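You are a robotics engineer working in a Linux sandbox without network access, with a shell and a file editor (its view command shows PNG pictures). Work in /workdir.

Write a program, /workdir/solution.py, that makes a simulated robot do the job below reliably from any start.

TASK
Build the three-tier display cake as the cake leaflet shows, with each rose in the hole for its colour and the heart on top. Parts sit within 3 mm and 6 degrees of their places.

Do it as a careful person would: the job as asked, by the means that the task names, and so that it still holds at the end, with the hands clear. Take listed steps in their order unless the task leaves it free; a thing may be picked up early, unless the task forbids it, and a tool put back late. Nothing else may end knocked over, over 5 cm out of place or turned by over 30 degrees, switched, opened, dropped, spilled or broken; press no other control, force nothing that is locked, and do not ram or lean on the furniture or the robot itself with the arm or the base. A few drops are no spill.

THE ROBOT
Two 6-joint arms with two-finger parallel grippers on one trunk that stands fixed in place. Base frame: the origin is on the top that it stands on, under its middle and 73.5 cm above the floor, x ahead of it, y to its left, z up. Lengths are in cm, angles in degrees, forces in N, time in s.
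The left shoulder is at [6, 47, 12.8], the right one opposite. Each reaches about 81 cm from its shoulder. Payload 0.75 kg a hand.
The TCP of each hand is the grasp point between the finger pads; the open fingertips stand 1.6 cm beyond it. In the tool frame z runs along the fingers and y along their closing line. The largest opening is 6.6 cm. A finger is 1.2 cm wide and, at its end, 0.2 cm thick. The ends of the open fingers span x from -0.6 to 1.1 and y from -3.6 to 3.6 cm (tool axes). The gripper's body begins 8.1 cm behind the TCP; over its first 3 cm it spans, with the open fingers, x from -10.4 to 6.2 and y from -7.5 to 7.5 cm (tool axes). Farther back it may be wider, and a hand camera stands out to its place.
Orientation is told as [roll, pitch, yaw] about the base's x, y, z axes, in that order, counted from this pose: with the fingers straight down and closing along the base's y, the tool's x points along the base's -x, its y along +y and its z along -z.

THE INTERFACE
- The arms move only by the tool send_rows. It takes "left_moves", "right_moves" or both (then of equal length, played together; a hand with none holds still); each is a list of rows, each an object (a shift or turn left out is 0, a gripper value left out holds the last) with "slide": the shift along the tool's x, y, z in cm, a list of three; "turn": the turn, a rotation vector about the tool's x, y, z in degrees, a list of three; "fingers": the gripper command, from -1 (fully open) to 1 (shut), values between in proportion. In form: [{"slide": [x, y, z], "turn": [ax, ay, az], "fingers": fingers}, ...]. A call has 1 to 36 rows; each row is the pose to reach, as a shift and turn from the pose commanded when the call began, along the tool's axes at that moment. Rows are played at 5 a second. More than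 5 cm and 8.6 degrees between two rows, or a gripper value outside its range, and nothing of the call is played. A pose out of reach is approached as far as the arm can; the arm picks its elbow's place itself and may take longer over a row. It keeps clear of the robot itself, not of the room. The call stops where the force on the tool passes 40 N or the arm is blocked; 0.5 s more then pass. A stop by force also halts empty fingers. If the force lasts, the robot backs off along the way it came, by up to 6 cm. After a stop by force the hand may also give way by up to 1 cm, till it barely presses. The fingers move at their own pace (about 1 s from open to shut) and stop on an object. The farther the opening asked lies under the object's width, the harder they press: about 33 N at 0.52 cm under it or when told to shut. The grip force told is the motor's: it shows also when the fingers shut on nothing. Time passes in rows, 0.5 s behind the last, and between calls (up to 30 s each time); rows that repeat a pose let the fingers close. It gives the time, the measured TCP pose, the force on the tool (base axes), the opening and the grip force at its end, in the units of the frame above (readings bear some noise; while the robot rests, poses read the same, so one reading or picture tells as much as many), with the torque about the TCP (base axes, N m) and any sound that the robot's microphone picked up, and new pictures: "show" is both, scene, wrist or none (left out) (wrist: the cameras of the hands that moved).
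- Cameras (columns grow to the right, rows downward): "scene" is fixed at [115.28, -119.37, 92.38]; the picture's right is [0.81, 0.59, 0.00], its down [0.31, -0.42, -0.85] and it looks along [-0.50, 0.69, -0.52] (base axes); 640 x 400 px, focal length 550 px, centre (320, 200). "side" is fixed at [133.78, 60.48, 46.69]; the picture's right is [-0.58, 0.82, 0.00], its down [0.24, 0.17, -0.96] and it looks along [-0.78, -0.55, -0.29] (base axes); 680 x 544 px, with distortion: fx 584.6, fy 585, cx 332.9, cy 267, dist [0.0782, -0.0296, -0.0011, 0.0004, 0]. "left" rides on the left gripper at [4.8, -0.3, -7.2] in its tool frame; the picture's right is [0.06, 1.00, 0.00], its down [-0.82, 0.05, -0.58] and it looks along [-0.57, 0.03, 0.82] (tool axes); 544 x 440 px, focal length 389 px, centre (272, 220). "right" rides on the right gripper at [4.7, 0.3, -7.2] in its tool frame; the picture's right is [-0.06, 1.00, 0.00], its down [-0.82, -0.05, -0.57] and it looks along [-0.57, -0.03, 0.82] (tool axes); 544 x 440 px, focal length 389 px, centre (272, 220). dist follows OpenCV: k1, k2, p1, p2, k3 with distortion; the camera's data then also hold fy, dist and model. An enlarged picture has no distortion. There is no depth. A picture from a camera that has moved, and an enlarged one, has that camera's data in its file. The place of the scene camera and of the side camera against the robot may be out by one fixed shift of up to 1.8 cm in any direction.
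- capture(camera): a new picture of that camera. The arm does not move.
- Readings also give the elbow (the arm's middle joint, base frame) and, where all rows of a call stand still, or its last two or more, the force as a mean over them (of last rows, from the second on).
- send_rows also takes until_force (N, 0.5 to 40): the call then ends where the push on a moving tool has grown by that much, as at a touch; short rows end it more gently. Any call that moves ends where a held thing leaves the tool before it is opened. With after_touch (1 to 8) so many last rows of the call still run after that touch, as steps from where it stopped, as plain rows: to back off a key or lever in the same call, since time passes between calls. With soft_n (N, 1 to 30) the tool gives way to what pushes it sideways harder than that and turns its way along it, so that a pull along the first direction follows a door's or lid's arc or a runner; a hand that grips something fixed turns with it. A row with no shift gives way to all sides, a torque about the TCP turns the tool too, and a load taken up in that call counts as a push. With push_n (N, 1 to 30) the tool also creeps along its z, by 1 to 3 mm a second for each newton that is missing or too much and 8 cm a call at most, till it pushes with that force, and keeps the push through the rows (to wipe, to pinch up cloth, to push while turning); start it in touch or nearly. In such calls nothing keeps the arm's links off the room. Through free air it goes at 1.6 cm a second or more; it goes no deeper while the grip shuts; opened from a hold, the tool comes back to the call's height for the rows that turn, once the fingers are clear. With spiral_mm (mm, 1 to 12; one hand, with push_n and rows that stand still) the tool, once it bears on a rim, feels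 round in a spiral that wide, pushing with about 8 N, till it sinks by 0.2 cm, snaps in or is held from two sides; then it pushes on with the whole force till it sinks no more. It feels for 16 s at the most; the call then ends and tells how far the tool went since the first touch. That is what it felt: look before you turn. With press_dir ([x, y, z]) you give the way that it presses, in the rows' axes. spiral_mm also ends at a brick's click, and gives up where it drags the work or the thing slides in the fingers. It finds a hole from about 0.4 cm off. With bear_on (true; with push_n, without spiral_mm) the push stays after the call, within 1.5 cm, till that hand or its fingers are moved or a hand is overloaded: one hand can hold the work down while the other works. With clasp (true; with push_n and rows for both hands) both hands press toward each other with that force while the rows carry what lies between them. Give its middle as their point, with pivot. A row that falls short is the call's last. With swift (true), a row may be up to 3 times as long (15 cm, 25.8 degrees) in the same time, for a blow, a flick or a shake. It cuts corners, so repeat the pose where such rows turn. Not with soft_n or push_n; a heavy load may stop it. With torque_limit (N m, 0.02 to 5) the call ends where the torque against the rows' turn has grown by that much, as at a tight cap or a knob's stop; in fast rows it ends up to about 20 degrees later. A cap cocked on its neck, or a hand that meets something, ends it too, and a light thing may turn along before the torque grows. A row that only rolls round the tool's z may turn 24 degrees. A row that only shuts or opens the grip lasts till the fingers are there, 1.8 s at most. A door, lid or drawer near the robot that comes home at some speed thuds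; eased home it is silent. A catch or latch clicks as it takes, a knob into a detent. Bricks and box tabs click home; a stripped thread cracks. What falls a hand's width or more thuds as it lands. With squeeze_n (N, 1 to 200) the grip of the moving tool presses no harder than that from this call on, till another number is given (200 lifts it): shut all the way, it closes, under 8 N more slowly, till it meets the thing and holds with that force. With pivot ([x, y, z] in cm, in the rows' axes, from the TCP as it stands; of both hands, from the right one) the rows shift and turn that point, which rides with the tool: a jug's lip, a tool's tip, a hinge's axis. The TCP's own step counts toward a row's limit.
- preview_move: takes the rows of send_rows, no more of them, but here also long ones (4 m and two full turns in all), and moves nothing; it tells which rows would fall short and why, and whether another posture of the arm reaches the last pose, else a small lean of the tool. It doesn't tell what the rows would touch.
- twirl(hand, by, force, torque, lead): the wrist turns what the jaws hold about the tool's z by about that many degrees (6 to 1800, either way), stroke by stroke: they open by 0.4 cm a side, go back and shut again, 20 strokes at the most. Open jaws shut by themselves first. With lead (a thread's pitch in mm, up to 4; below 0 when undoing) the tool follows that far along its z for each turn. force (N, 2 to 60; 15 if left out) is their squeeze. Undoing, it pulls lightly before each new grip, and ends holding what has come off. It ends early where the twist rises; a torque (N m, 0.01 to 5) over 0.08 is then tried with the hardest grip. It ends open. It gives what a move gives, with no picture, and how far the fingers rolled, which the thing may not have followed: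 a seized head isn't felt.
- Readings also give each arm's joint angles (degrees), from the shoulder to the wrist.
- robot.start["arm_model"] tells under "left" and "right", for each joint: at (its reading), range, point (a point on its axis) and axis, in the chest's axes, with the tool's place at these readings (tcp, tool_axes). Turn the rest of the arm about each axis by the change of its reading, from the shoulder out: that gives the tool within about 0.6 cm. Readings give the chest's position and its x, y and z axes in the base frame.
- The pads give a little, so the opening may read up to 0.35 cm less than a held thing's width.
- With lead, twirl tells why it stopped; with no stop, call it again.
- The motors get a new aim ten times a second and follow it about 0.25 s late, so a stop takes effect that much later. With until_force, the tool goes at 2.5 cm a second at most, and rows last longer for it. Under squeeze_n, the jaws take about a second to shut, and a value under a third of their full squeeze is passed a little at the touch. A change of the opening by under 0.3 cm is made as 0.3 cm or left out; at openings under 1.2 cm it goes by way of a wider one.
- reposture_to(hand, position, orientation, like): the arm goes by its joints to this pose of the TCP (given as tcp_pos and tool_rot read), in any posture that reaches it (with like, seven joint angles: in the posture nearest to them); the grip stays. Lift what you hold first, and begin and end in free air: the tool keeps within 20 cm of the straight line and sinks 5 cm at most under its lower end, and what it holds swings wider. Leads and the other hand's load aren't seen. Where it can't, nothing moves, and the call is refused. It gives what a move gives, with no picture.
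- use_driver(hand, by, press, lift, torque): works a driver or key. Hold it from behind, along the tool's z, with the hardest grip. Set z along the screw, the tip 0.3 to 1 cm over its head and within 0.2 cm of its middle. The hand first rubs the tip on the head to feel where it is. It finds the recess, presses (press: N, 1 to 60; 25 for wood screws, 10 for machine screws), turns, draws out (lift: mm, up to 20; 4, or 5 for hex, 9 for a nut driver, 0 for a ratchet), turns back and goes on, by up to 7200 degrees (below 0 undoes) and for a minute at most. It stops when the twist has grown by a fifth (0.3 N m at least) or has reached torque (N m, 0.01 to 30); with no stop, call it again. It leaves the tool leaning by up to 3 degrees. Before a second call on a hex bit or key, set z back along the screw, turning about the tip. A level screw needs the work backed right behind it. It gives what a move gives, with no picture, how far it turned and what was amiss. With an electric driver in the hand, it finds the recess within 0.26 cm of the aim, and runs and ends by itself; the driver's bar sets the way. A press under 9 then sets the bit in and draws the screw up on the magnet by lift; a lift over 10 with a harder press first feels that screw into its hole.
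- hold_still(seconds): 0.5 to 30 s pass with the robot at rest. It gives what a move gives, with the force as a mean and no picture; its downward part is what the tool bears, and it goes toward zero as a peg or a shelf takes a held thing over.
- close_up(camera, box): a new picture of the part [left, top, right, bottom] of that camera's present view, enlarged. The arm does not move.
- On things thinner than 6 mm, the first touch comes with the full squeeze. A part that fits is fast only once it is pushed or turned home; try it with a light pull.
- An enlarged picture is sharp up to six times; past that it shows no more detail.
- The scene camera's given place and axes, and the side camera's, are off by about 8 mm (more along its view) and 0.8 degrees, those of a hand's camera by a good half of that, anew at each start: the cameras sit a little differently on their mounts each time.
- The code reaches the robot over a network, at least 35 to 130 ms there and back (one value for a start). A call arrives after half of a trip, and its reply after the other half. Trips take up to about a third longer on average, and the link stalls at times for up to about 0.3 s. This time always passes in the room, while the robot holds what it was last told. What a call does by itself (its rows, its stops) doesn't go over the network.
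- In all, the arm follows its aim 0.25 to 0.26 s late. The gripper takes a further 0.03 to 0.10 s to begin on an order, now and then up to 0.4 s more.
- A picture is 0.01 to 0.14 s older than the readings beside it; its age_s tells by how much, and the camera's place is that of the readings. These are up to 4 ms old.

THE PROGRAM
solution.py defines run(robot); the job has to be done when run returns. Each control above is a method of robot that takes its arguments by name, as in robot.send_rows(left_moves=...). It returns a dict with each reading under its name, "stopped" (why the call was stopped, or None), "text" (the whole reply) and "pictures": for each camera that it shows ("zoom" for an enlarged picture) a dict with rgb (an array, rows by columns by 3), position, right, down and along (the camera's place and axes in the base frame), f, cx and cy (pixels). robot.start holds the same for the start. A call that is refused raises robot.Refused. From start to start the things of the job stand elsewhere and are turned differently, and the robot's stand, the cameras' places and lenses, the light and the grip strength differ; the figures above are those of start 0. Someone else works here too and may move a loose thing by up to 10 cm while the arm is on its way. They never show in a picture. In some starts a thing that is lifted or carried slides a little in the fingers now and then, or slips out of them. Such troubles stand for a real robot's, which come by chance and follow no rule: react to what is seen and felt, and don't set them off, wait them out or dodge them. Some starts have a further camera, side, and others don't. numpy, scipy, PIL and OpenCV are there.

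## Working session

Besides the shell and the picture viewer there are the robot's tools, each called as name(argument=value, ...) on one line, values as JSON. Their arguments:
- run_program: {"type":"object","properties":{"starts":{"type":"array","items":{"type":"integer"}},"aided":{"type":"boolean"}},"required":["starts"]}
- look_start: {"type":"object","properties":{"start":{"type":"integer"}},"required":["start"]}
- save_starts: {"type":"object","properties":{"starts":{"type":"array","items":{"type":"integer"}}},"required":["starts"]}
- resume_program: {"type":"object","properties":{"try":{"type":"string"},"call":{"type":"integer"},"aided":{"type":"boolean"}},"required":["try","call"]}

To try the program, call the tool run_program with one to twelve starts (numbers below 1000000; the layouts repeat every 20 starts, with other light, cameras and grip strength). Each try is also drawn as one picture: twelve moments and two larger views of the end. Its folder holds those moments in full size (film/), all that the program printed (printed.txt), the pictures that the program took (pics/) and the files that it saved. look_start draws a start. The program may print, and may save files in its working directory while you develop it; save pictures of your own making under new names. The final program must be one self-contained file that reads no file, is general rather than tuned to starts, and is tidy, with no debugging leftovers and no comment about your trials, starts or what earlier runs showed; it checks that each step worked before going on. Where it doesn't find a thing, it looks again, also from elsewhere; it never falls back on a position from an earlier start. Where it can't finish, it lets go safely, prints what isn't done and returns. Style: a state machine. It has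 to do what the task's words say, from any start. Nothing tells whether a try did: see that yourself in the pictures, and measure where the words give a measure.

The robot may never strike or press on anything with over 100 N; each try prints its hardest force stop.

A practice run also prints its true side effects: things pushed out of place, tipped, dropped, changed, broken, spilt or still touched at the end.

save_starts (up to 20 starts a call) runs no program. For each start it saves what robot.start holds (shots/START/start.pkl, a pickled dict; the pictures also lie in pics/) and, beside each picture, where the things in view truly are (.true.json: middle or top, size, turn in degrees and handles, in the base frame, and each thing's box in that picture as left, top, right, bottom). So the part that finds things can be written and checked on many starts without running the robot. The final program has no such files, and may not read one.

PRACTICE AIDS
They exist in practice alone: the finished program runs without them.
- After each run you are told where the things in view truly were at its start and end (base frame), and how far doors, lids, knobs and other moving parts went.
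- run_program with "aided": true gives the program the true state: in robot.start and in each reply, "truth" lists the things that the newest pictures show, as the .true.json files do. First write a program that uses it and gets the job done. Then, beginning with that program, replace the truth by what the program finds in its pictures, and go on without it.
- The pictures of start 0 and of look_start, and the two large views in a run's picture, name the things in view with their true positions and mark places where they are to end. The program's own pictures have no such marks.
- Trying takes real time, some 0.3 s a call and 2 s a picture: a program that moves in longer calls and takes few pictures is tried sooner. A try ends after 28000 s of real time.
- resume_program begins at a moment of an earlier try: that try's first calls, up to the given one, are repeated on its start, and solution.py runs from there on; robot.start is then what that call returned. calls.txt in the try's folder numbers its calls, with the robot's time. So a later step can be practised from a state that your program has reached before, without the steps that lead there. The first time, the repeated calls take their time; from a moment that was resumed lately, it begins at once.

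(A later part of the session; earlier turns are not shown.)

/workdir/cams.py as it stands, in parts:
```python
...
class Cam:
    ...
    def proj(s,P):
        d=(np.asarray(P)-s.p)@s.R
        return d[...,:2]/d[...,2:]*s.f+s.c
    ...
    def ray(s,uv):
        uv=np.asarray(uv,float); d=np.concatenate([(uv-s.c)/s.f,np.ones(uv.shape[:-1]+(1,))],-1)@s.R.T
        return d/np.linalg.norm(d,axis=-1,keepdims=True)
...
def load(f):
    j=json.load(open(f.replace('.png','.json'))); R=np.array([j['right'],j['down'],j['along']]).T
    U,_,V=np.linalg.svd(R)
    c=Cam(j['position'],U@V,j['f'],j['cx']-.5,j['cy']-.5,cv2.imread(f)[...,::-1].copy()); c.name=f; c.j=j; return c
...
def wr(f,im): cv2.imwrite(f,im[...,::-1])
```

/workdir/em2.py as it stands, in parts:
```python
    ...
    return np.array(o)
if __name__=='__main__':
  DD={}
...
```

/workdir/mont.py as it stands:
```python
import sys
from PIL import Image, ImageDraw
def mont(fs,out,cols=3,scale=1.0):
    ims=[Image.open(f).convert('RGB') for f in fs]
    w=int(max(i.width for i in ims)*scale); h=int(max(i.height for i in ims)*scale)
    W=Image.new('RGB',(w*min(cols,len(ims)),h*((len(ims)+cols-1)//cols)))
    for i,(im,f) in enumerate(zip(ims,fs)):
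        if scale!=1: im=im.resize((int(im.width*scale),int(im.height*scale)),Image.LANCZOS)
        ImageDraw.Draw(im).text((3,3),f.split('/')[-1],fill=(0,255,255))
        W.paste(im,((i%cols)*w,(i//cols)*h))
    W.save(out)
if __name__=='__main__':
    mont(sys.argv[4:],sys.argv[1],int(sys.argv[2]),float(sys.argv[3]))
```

View /workdir/v/a.png

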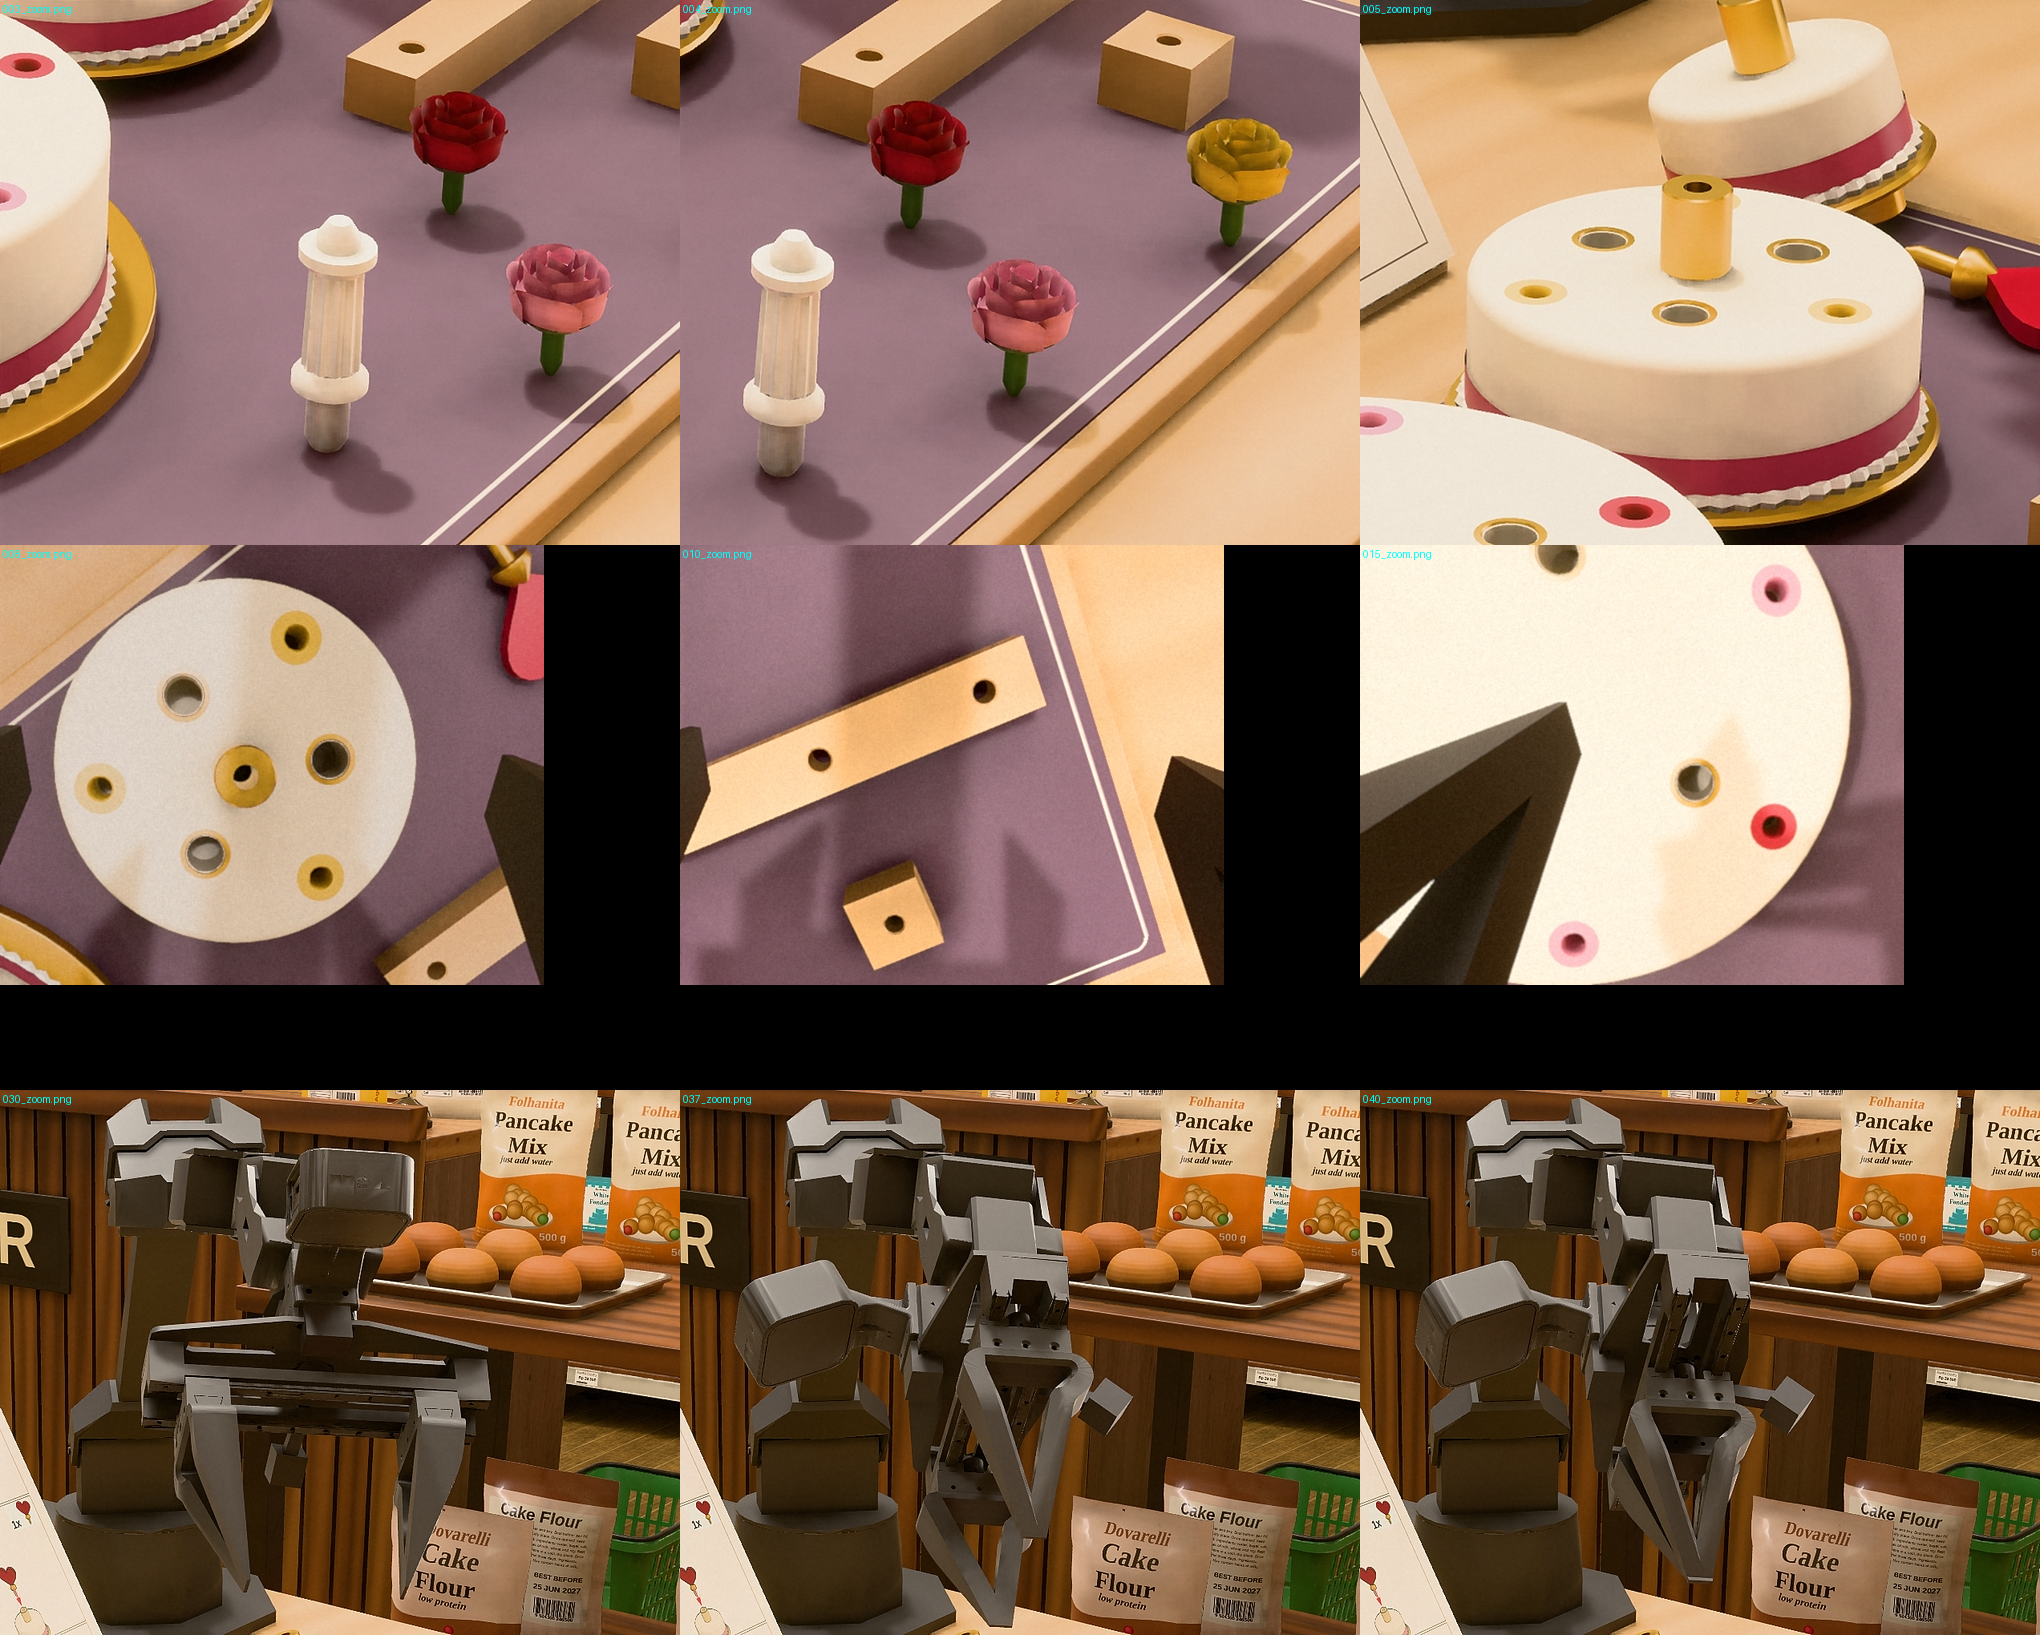

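```bash
cd /workdir; cat > unwarp.py <<'E'
from cams import *
def unwarp(c,P,uv,r,z0,z1,k=100,grid=.5):
    P=np.array(P,float); d=np.linalg.norm(P-c.p); B=c.p+c.ray(uv)*d
    v=B-c.p; e=np.cross(v,[0,0,1]); e/=np.linalg.norm(e)
    Z,Rr=np.meshgrid(np.arange(z1,z0,-1/k),np.arange(-r,r,1/k),indexing='ij')
    m=c.proj(B+Rr[...,None]*e+Z[...,None]*[0,0,1]).astype(np.float32)
    im=cv2.remap(c.img,m[...,0],m[...,1],cv2.INTER_CUBIC); ov=im.copy()
    for z in np.arange(np.ceil(z0/grid)*grid,z1,grid):
        y=int((z1-z)*k); cv2.line(ov,(0,y),(im.shape[1],y),(0,255,255),1); cv2.putText(im,'%.1f'%z,(0,y),0,.45,(0,0,255),1); cv2.putText(ov,'%.1f'%z,(0,y),0,.45,(0,0,255),1)
    for x in np.arange(np.ceil(-r/grid)*grid,r,grid):
        cv2.line(ov,(int((x+r)*k),0),(int((x+r)*k),im.shape[0]),(0,255,255) if abs(x)>.01 else(0,0,255),1)
    print('elev',np.degrees(np.arcsin(-v[2]/np.linalg.norm(v))))
    return cv2.addWeighted(im,.6,ov,.4,0)
def side(ims):
    h=max(i.shape[0] for i in ims); return np.hstack([np.pad(i,((0,h-i.shape[0]),(0,6),(0,0))) for i in ims])
if __name__=='__main__':
    c=load('runs/007_start6/pics/003_zoom.png'); h=load('runs/003_start0/pics/009_zoom.png')
    wr('v/a.png',side([unwarp(c,[58.3,.8,1.2],[326,446],1.5,-.4,7,130),unwarp(c,[61.1,7.5,1.2],[550,373],1.7,-.4,4.6,170),unwarp(h,[56.1,24.4,4.9],[612,196],1.7,-4.4,.4,170),unwarp(h,[65,20,0],[372,415],1.5,-.3,7.2,130)]))
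E
python3 unwarp.py
```

```text
elev 32.55582436824929
elev 31.117257680768454
elev 26.703037198350856
elev 31.189963276115574
```

View /workdir/v/a.png

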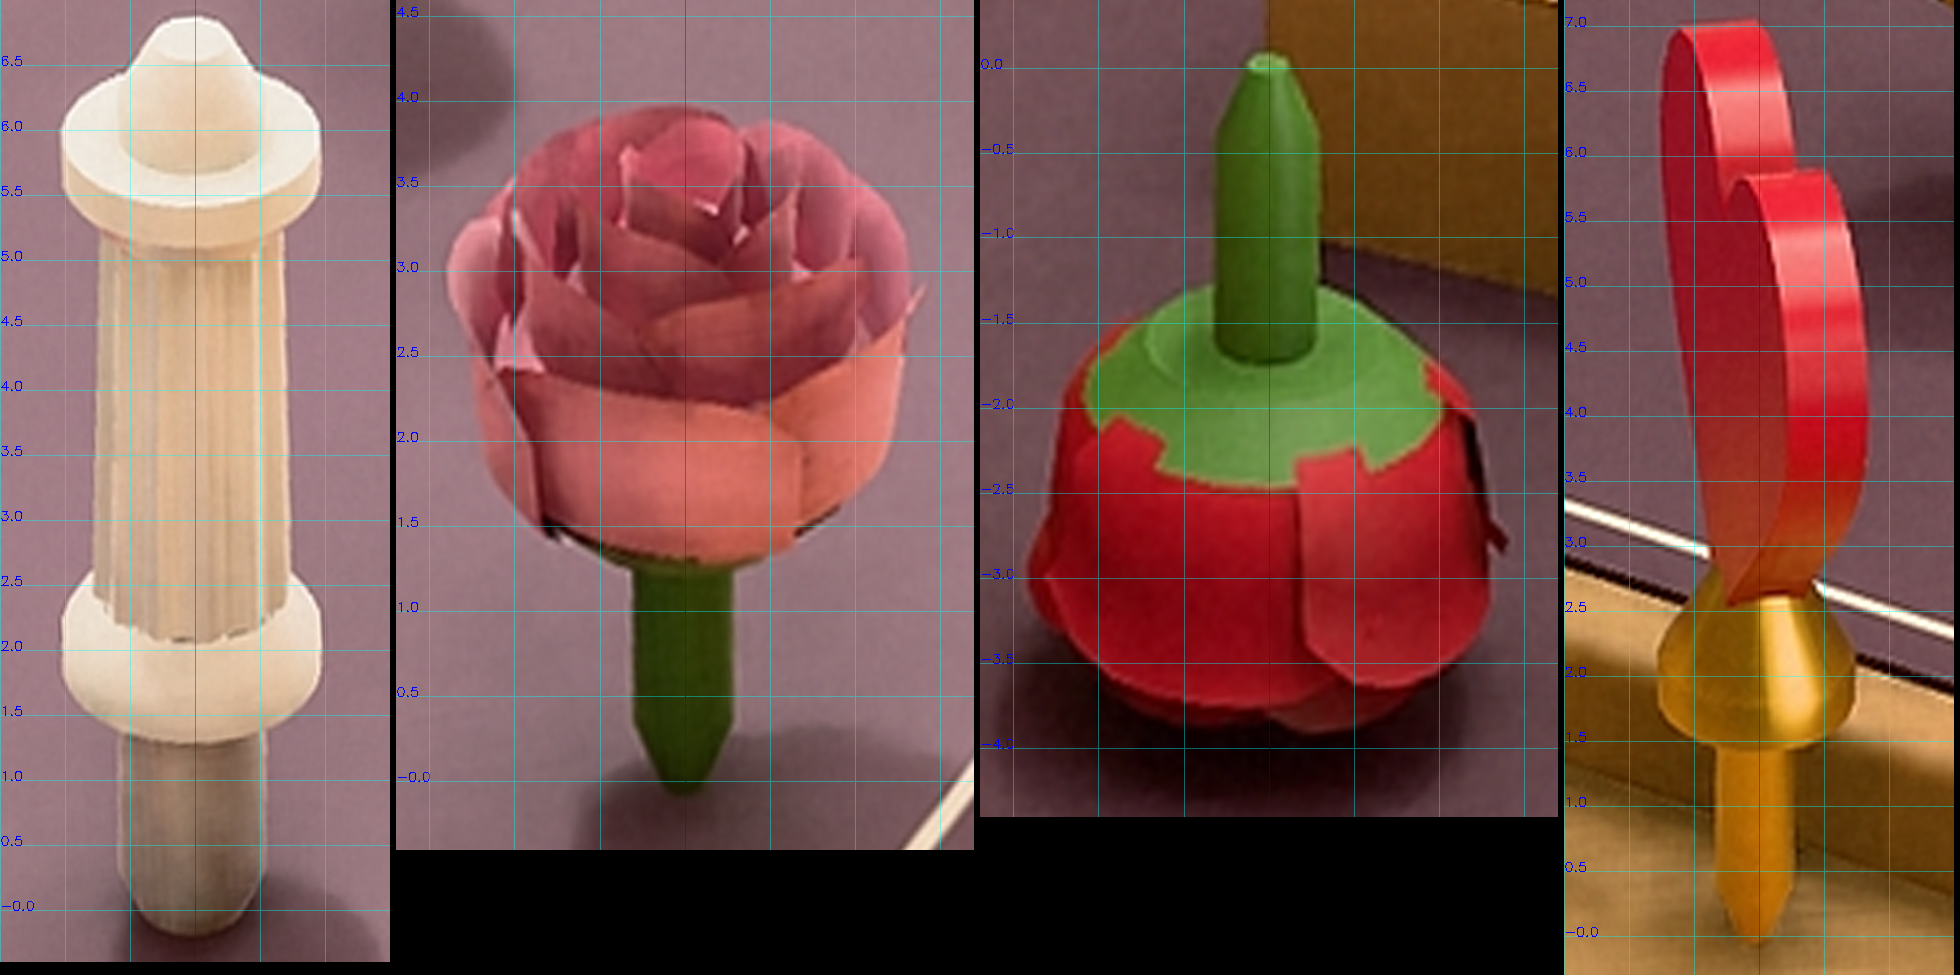

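```bash
cd /workdir; python3 -c "
from cams import *
ims=[]
for n in('018','020','022','024'):
    im=load(f'runs/007_start6/pics/{n}_right.png').img; im=(255*(im/255)**.45).astype(np.uint8)
    im=cv2.resize(im[90:],None,fx=1.8,fy=1.8,interpolation=cv2.INTER_CUBIC)
    for x in range(0,544,50): cv2.putText(im,str(x),(int(x*1.8),12),0,.45,(0,0,255),1); cv2.line(im,(int(x*1.8),0),(int(x*1.8),8),(0,0,255))
    ims.append(im)
wr('v/a.png',np.vstack([np.hstack(ims[:2]),np.hstack(ims[2:])]))
"; cd runs/007_start6/pics; python3 ../../../mont.py ../../../v/b.png 2 1.2 031_zoom.png 034_zoom.png 038_zoom.png 041_zoom.png
```

```text
(no output)
```

View /workdir/v/a.png

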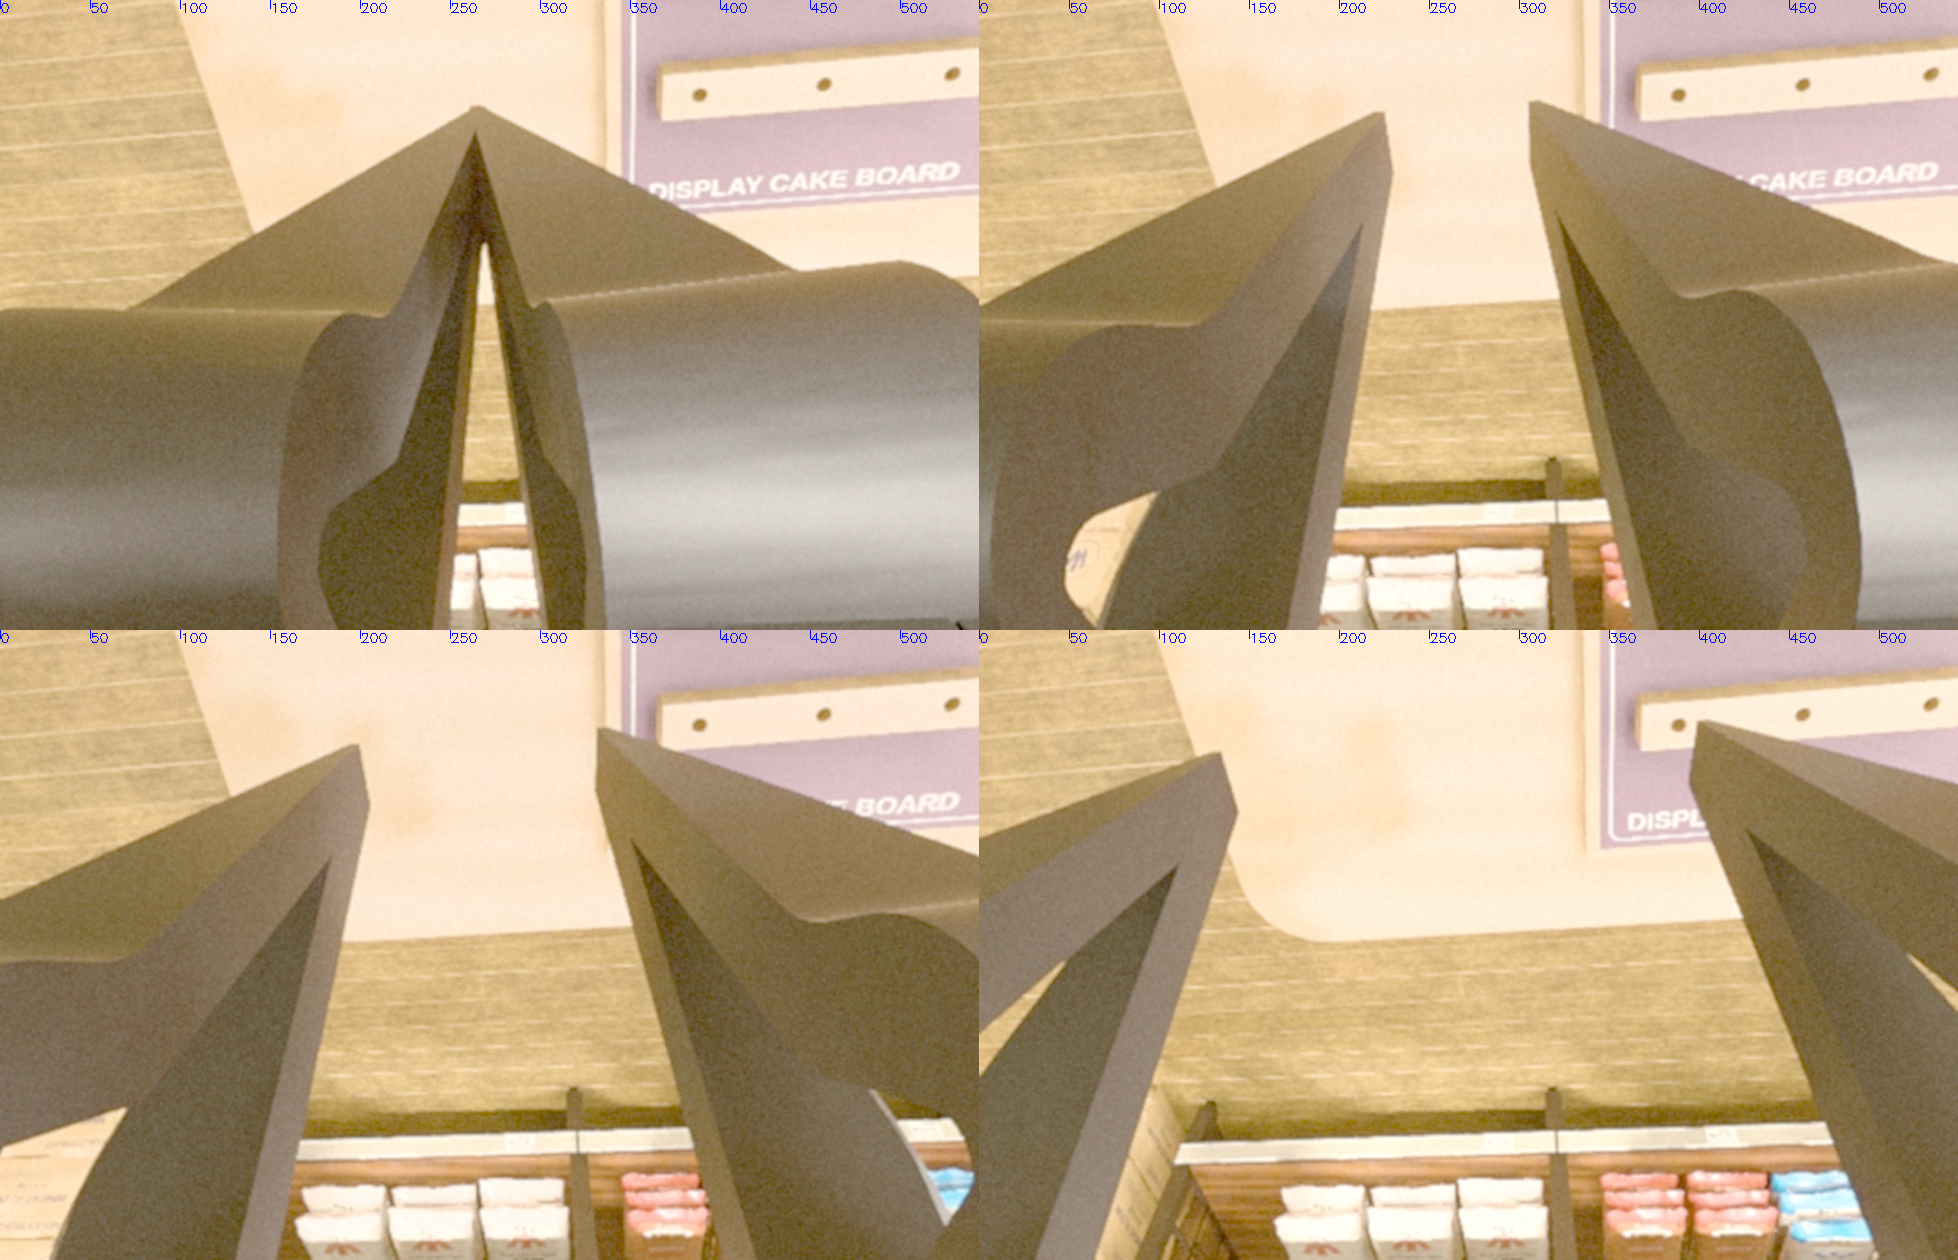

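View /workdir/v/b.png

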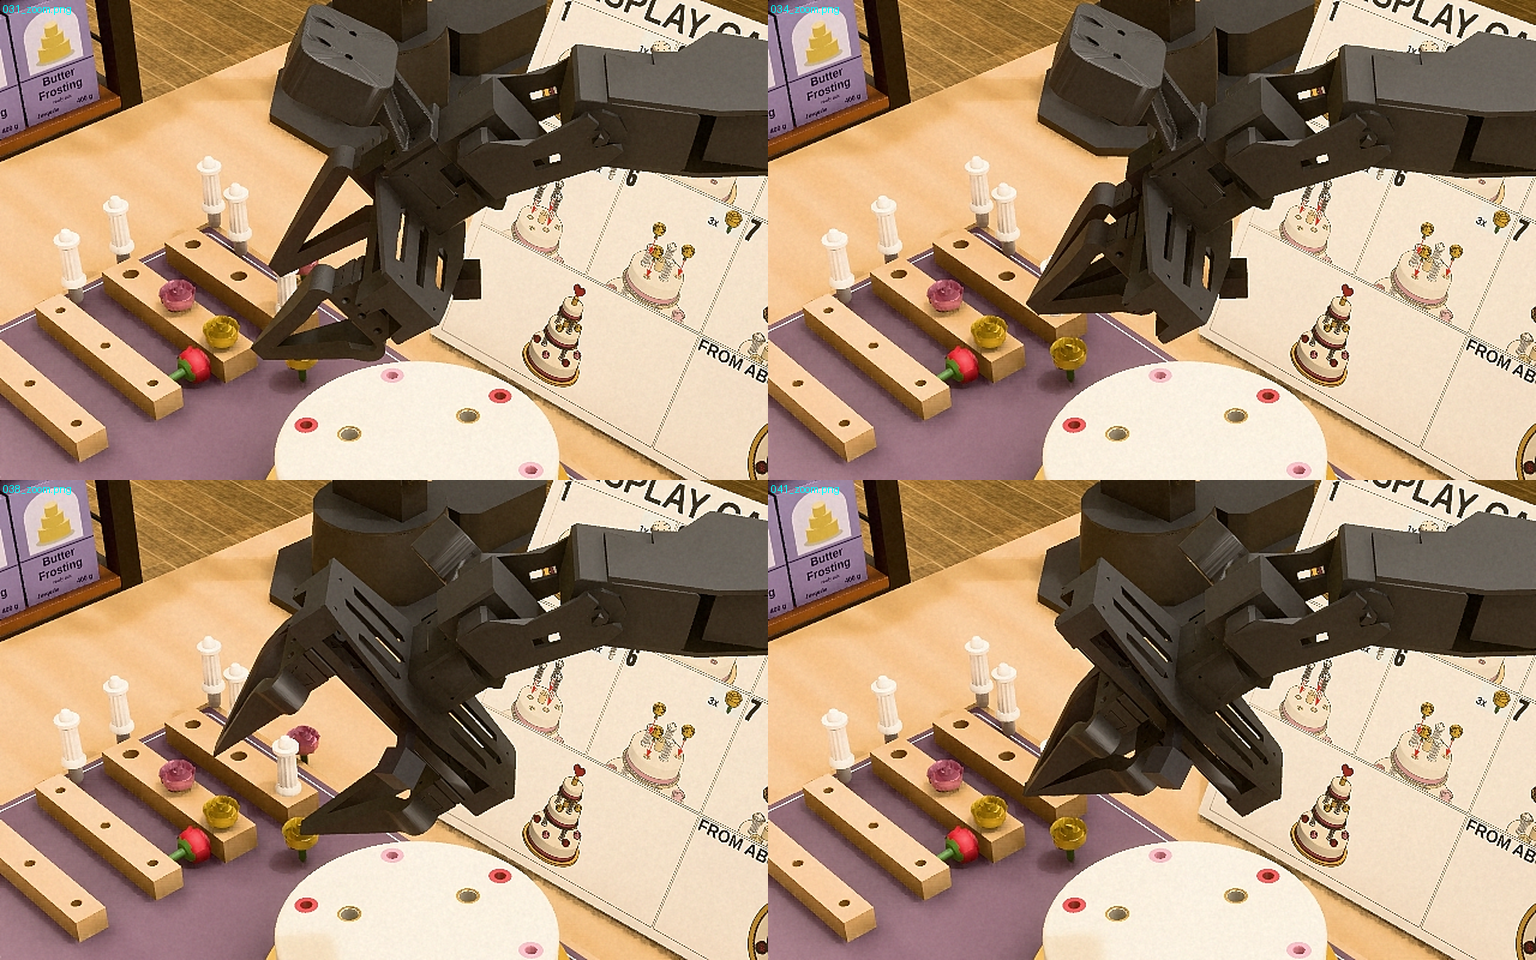

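```bash
cd /workdir; python3 -c "
from unwarp import *
a=load('runs/003_start0/pics/006_zoom.png'); b=load('runs/003_start0/pics/007_zoom.png'); c=load('runs/003_start0/pics/008_zoom.png')
A=unwarp(a,[47,-.9,7],[349,196],11,-9.5,1,85); B=unwarp(b,[38.5,22.5,8.5],[347,159],7,-10,.8,85)
t=load('runs/005_start7/pics/006_zoom.png'); h=load('runs/005_start2/pics/056_left.png')
C=cv2.resize(c.img,None,fx=1.0,fy=1.0)
wr('v/a.png',np.vstack([A[:,:1860],np.pad(side([B,C]),((0,0),(0,0),(0,0)))[:,:1860]]))
"
```

```text
elev 20.94180487990754
elev 20.985928334565898
```

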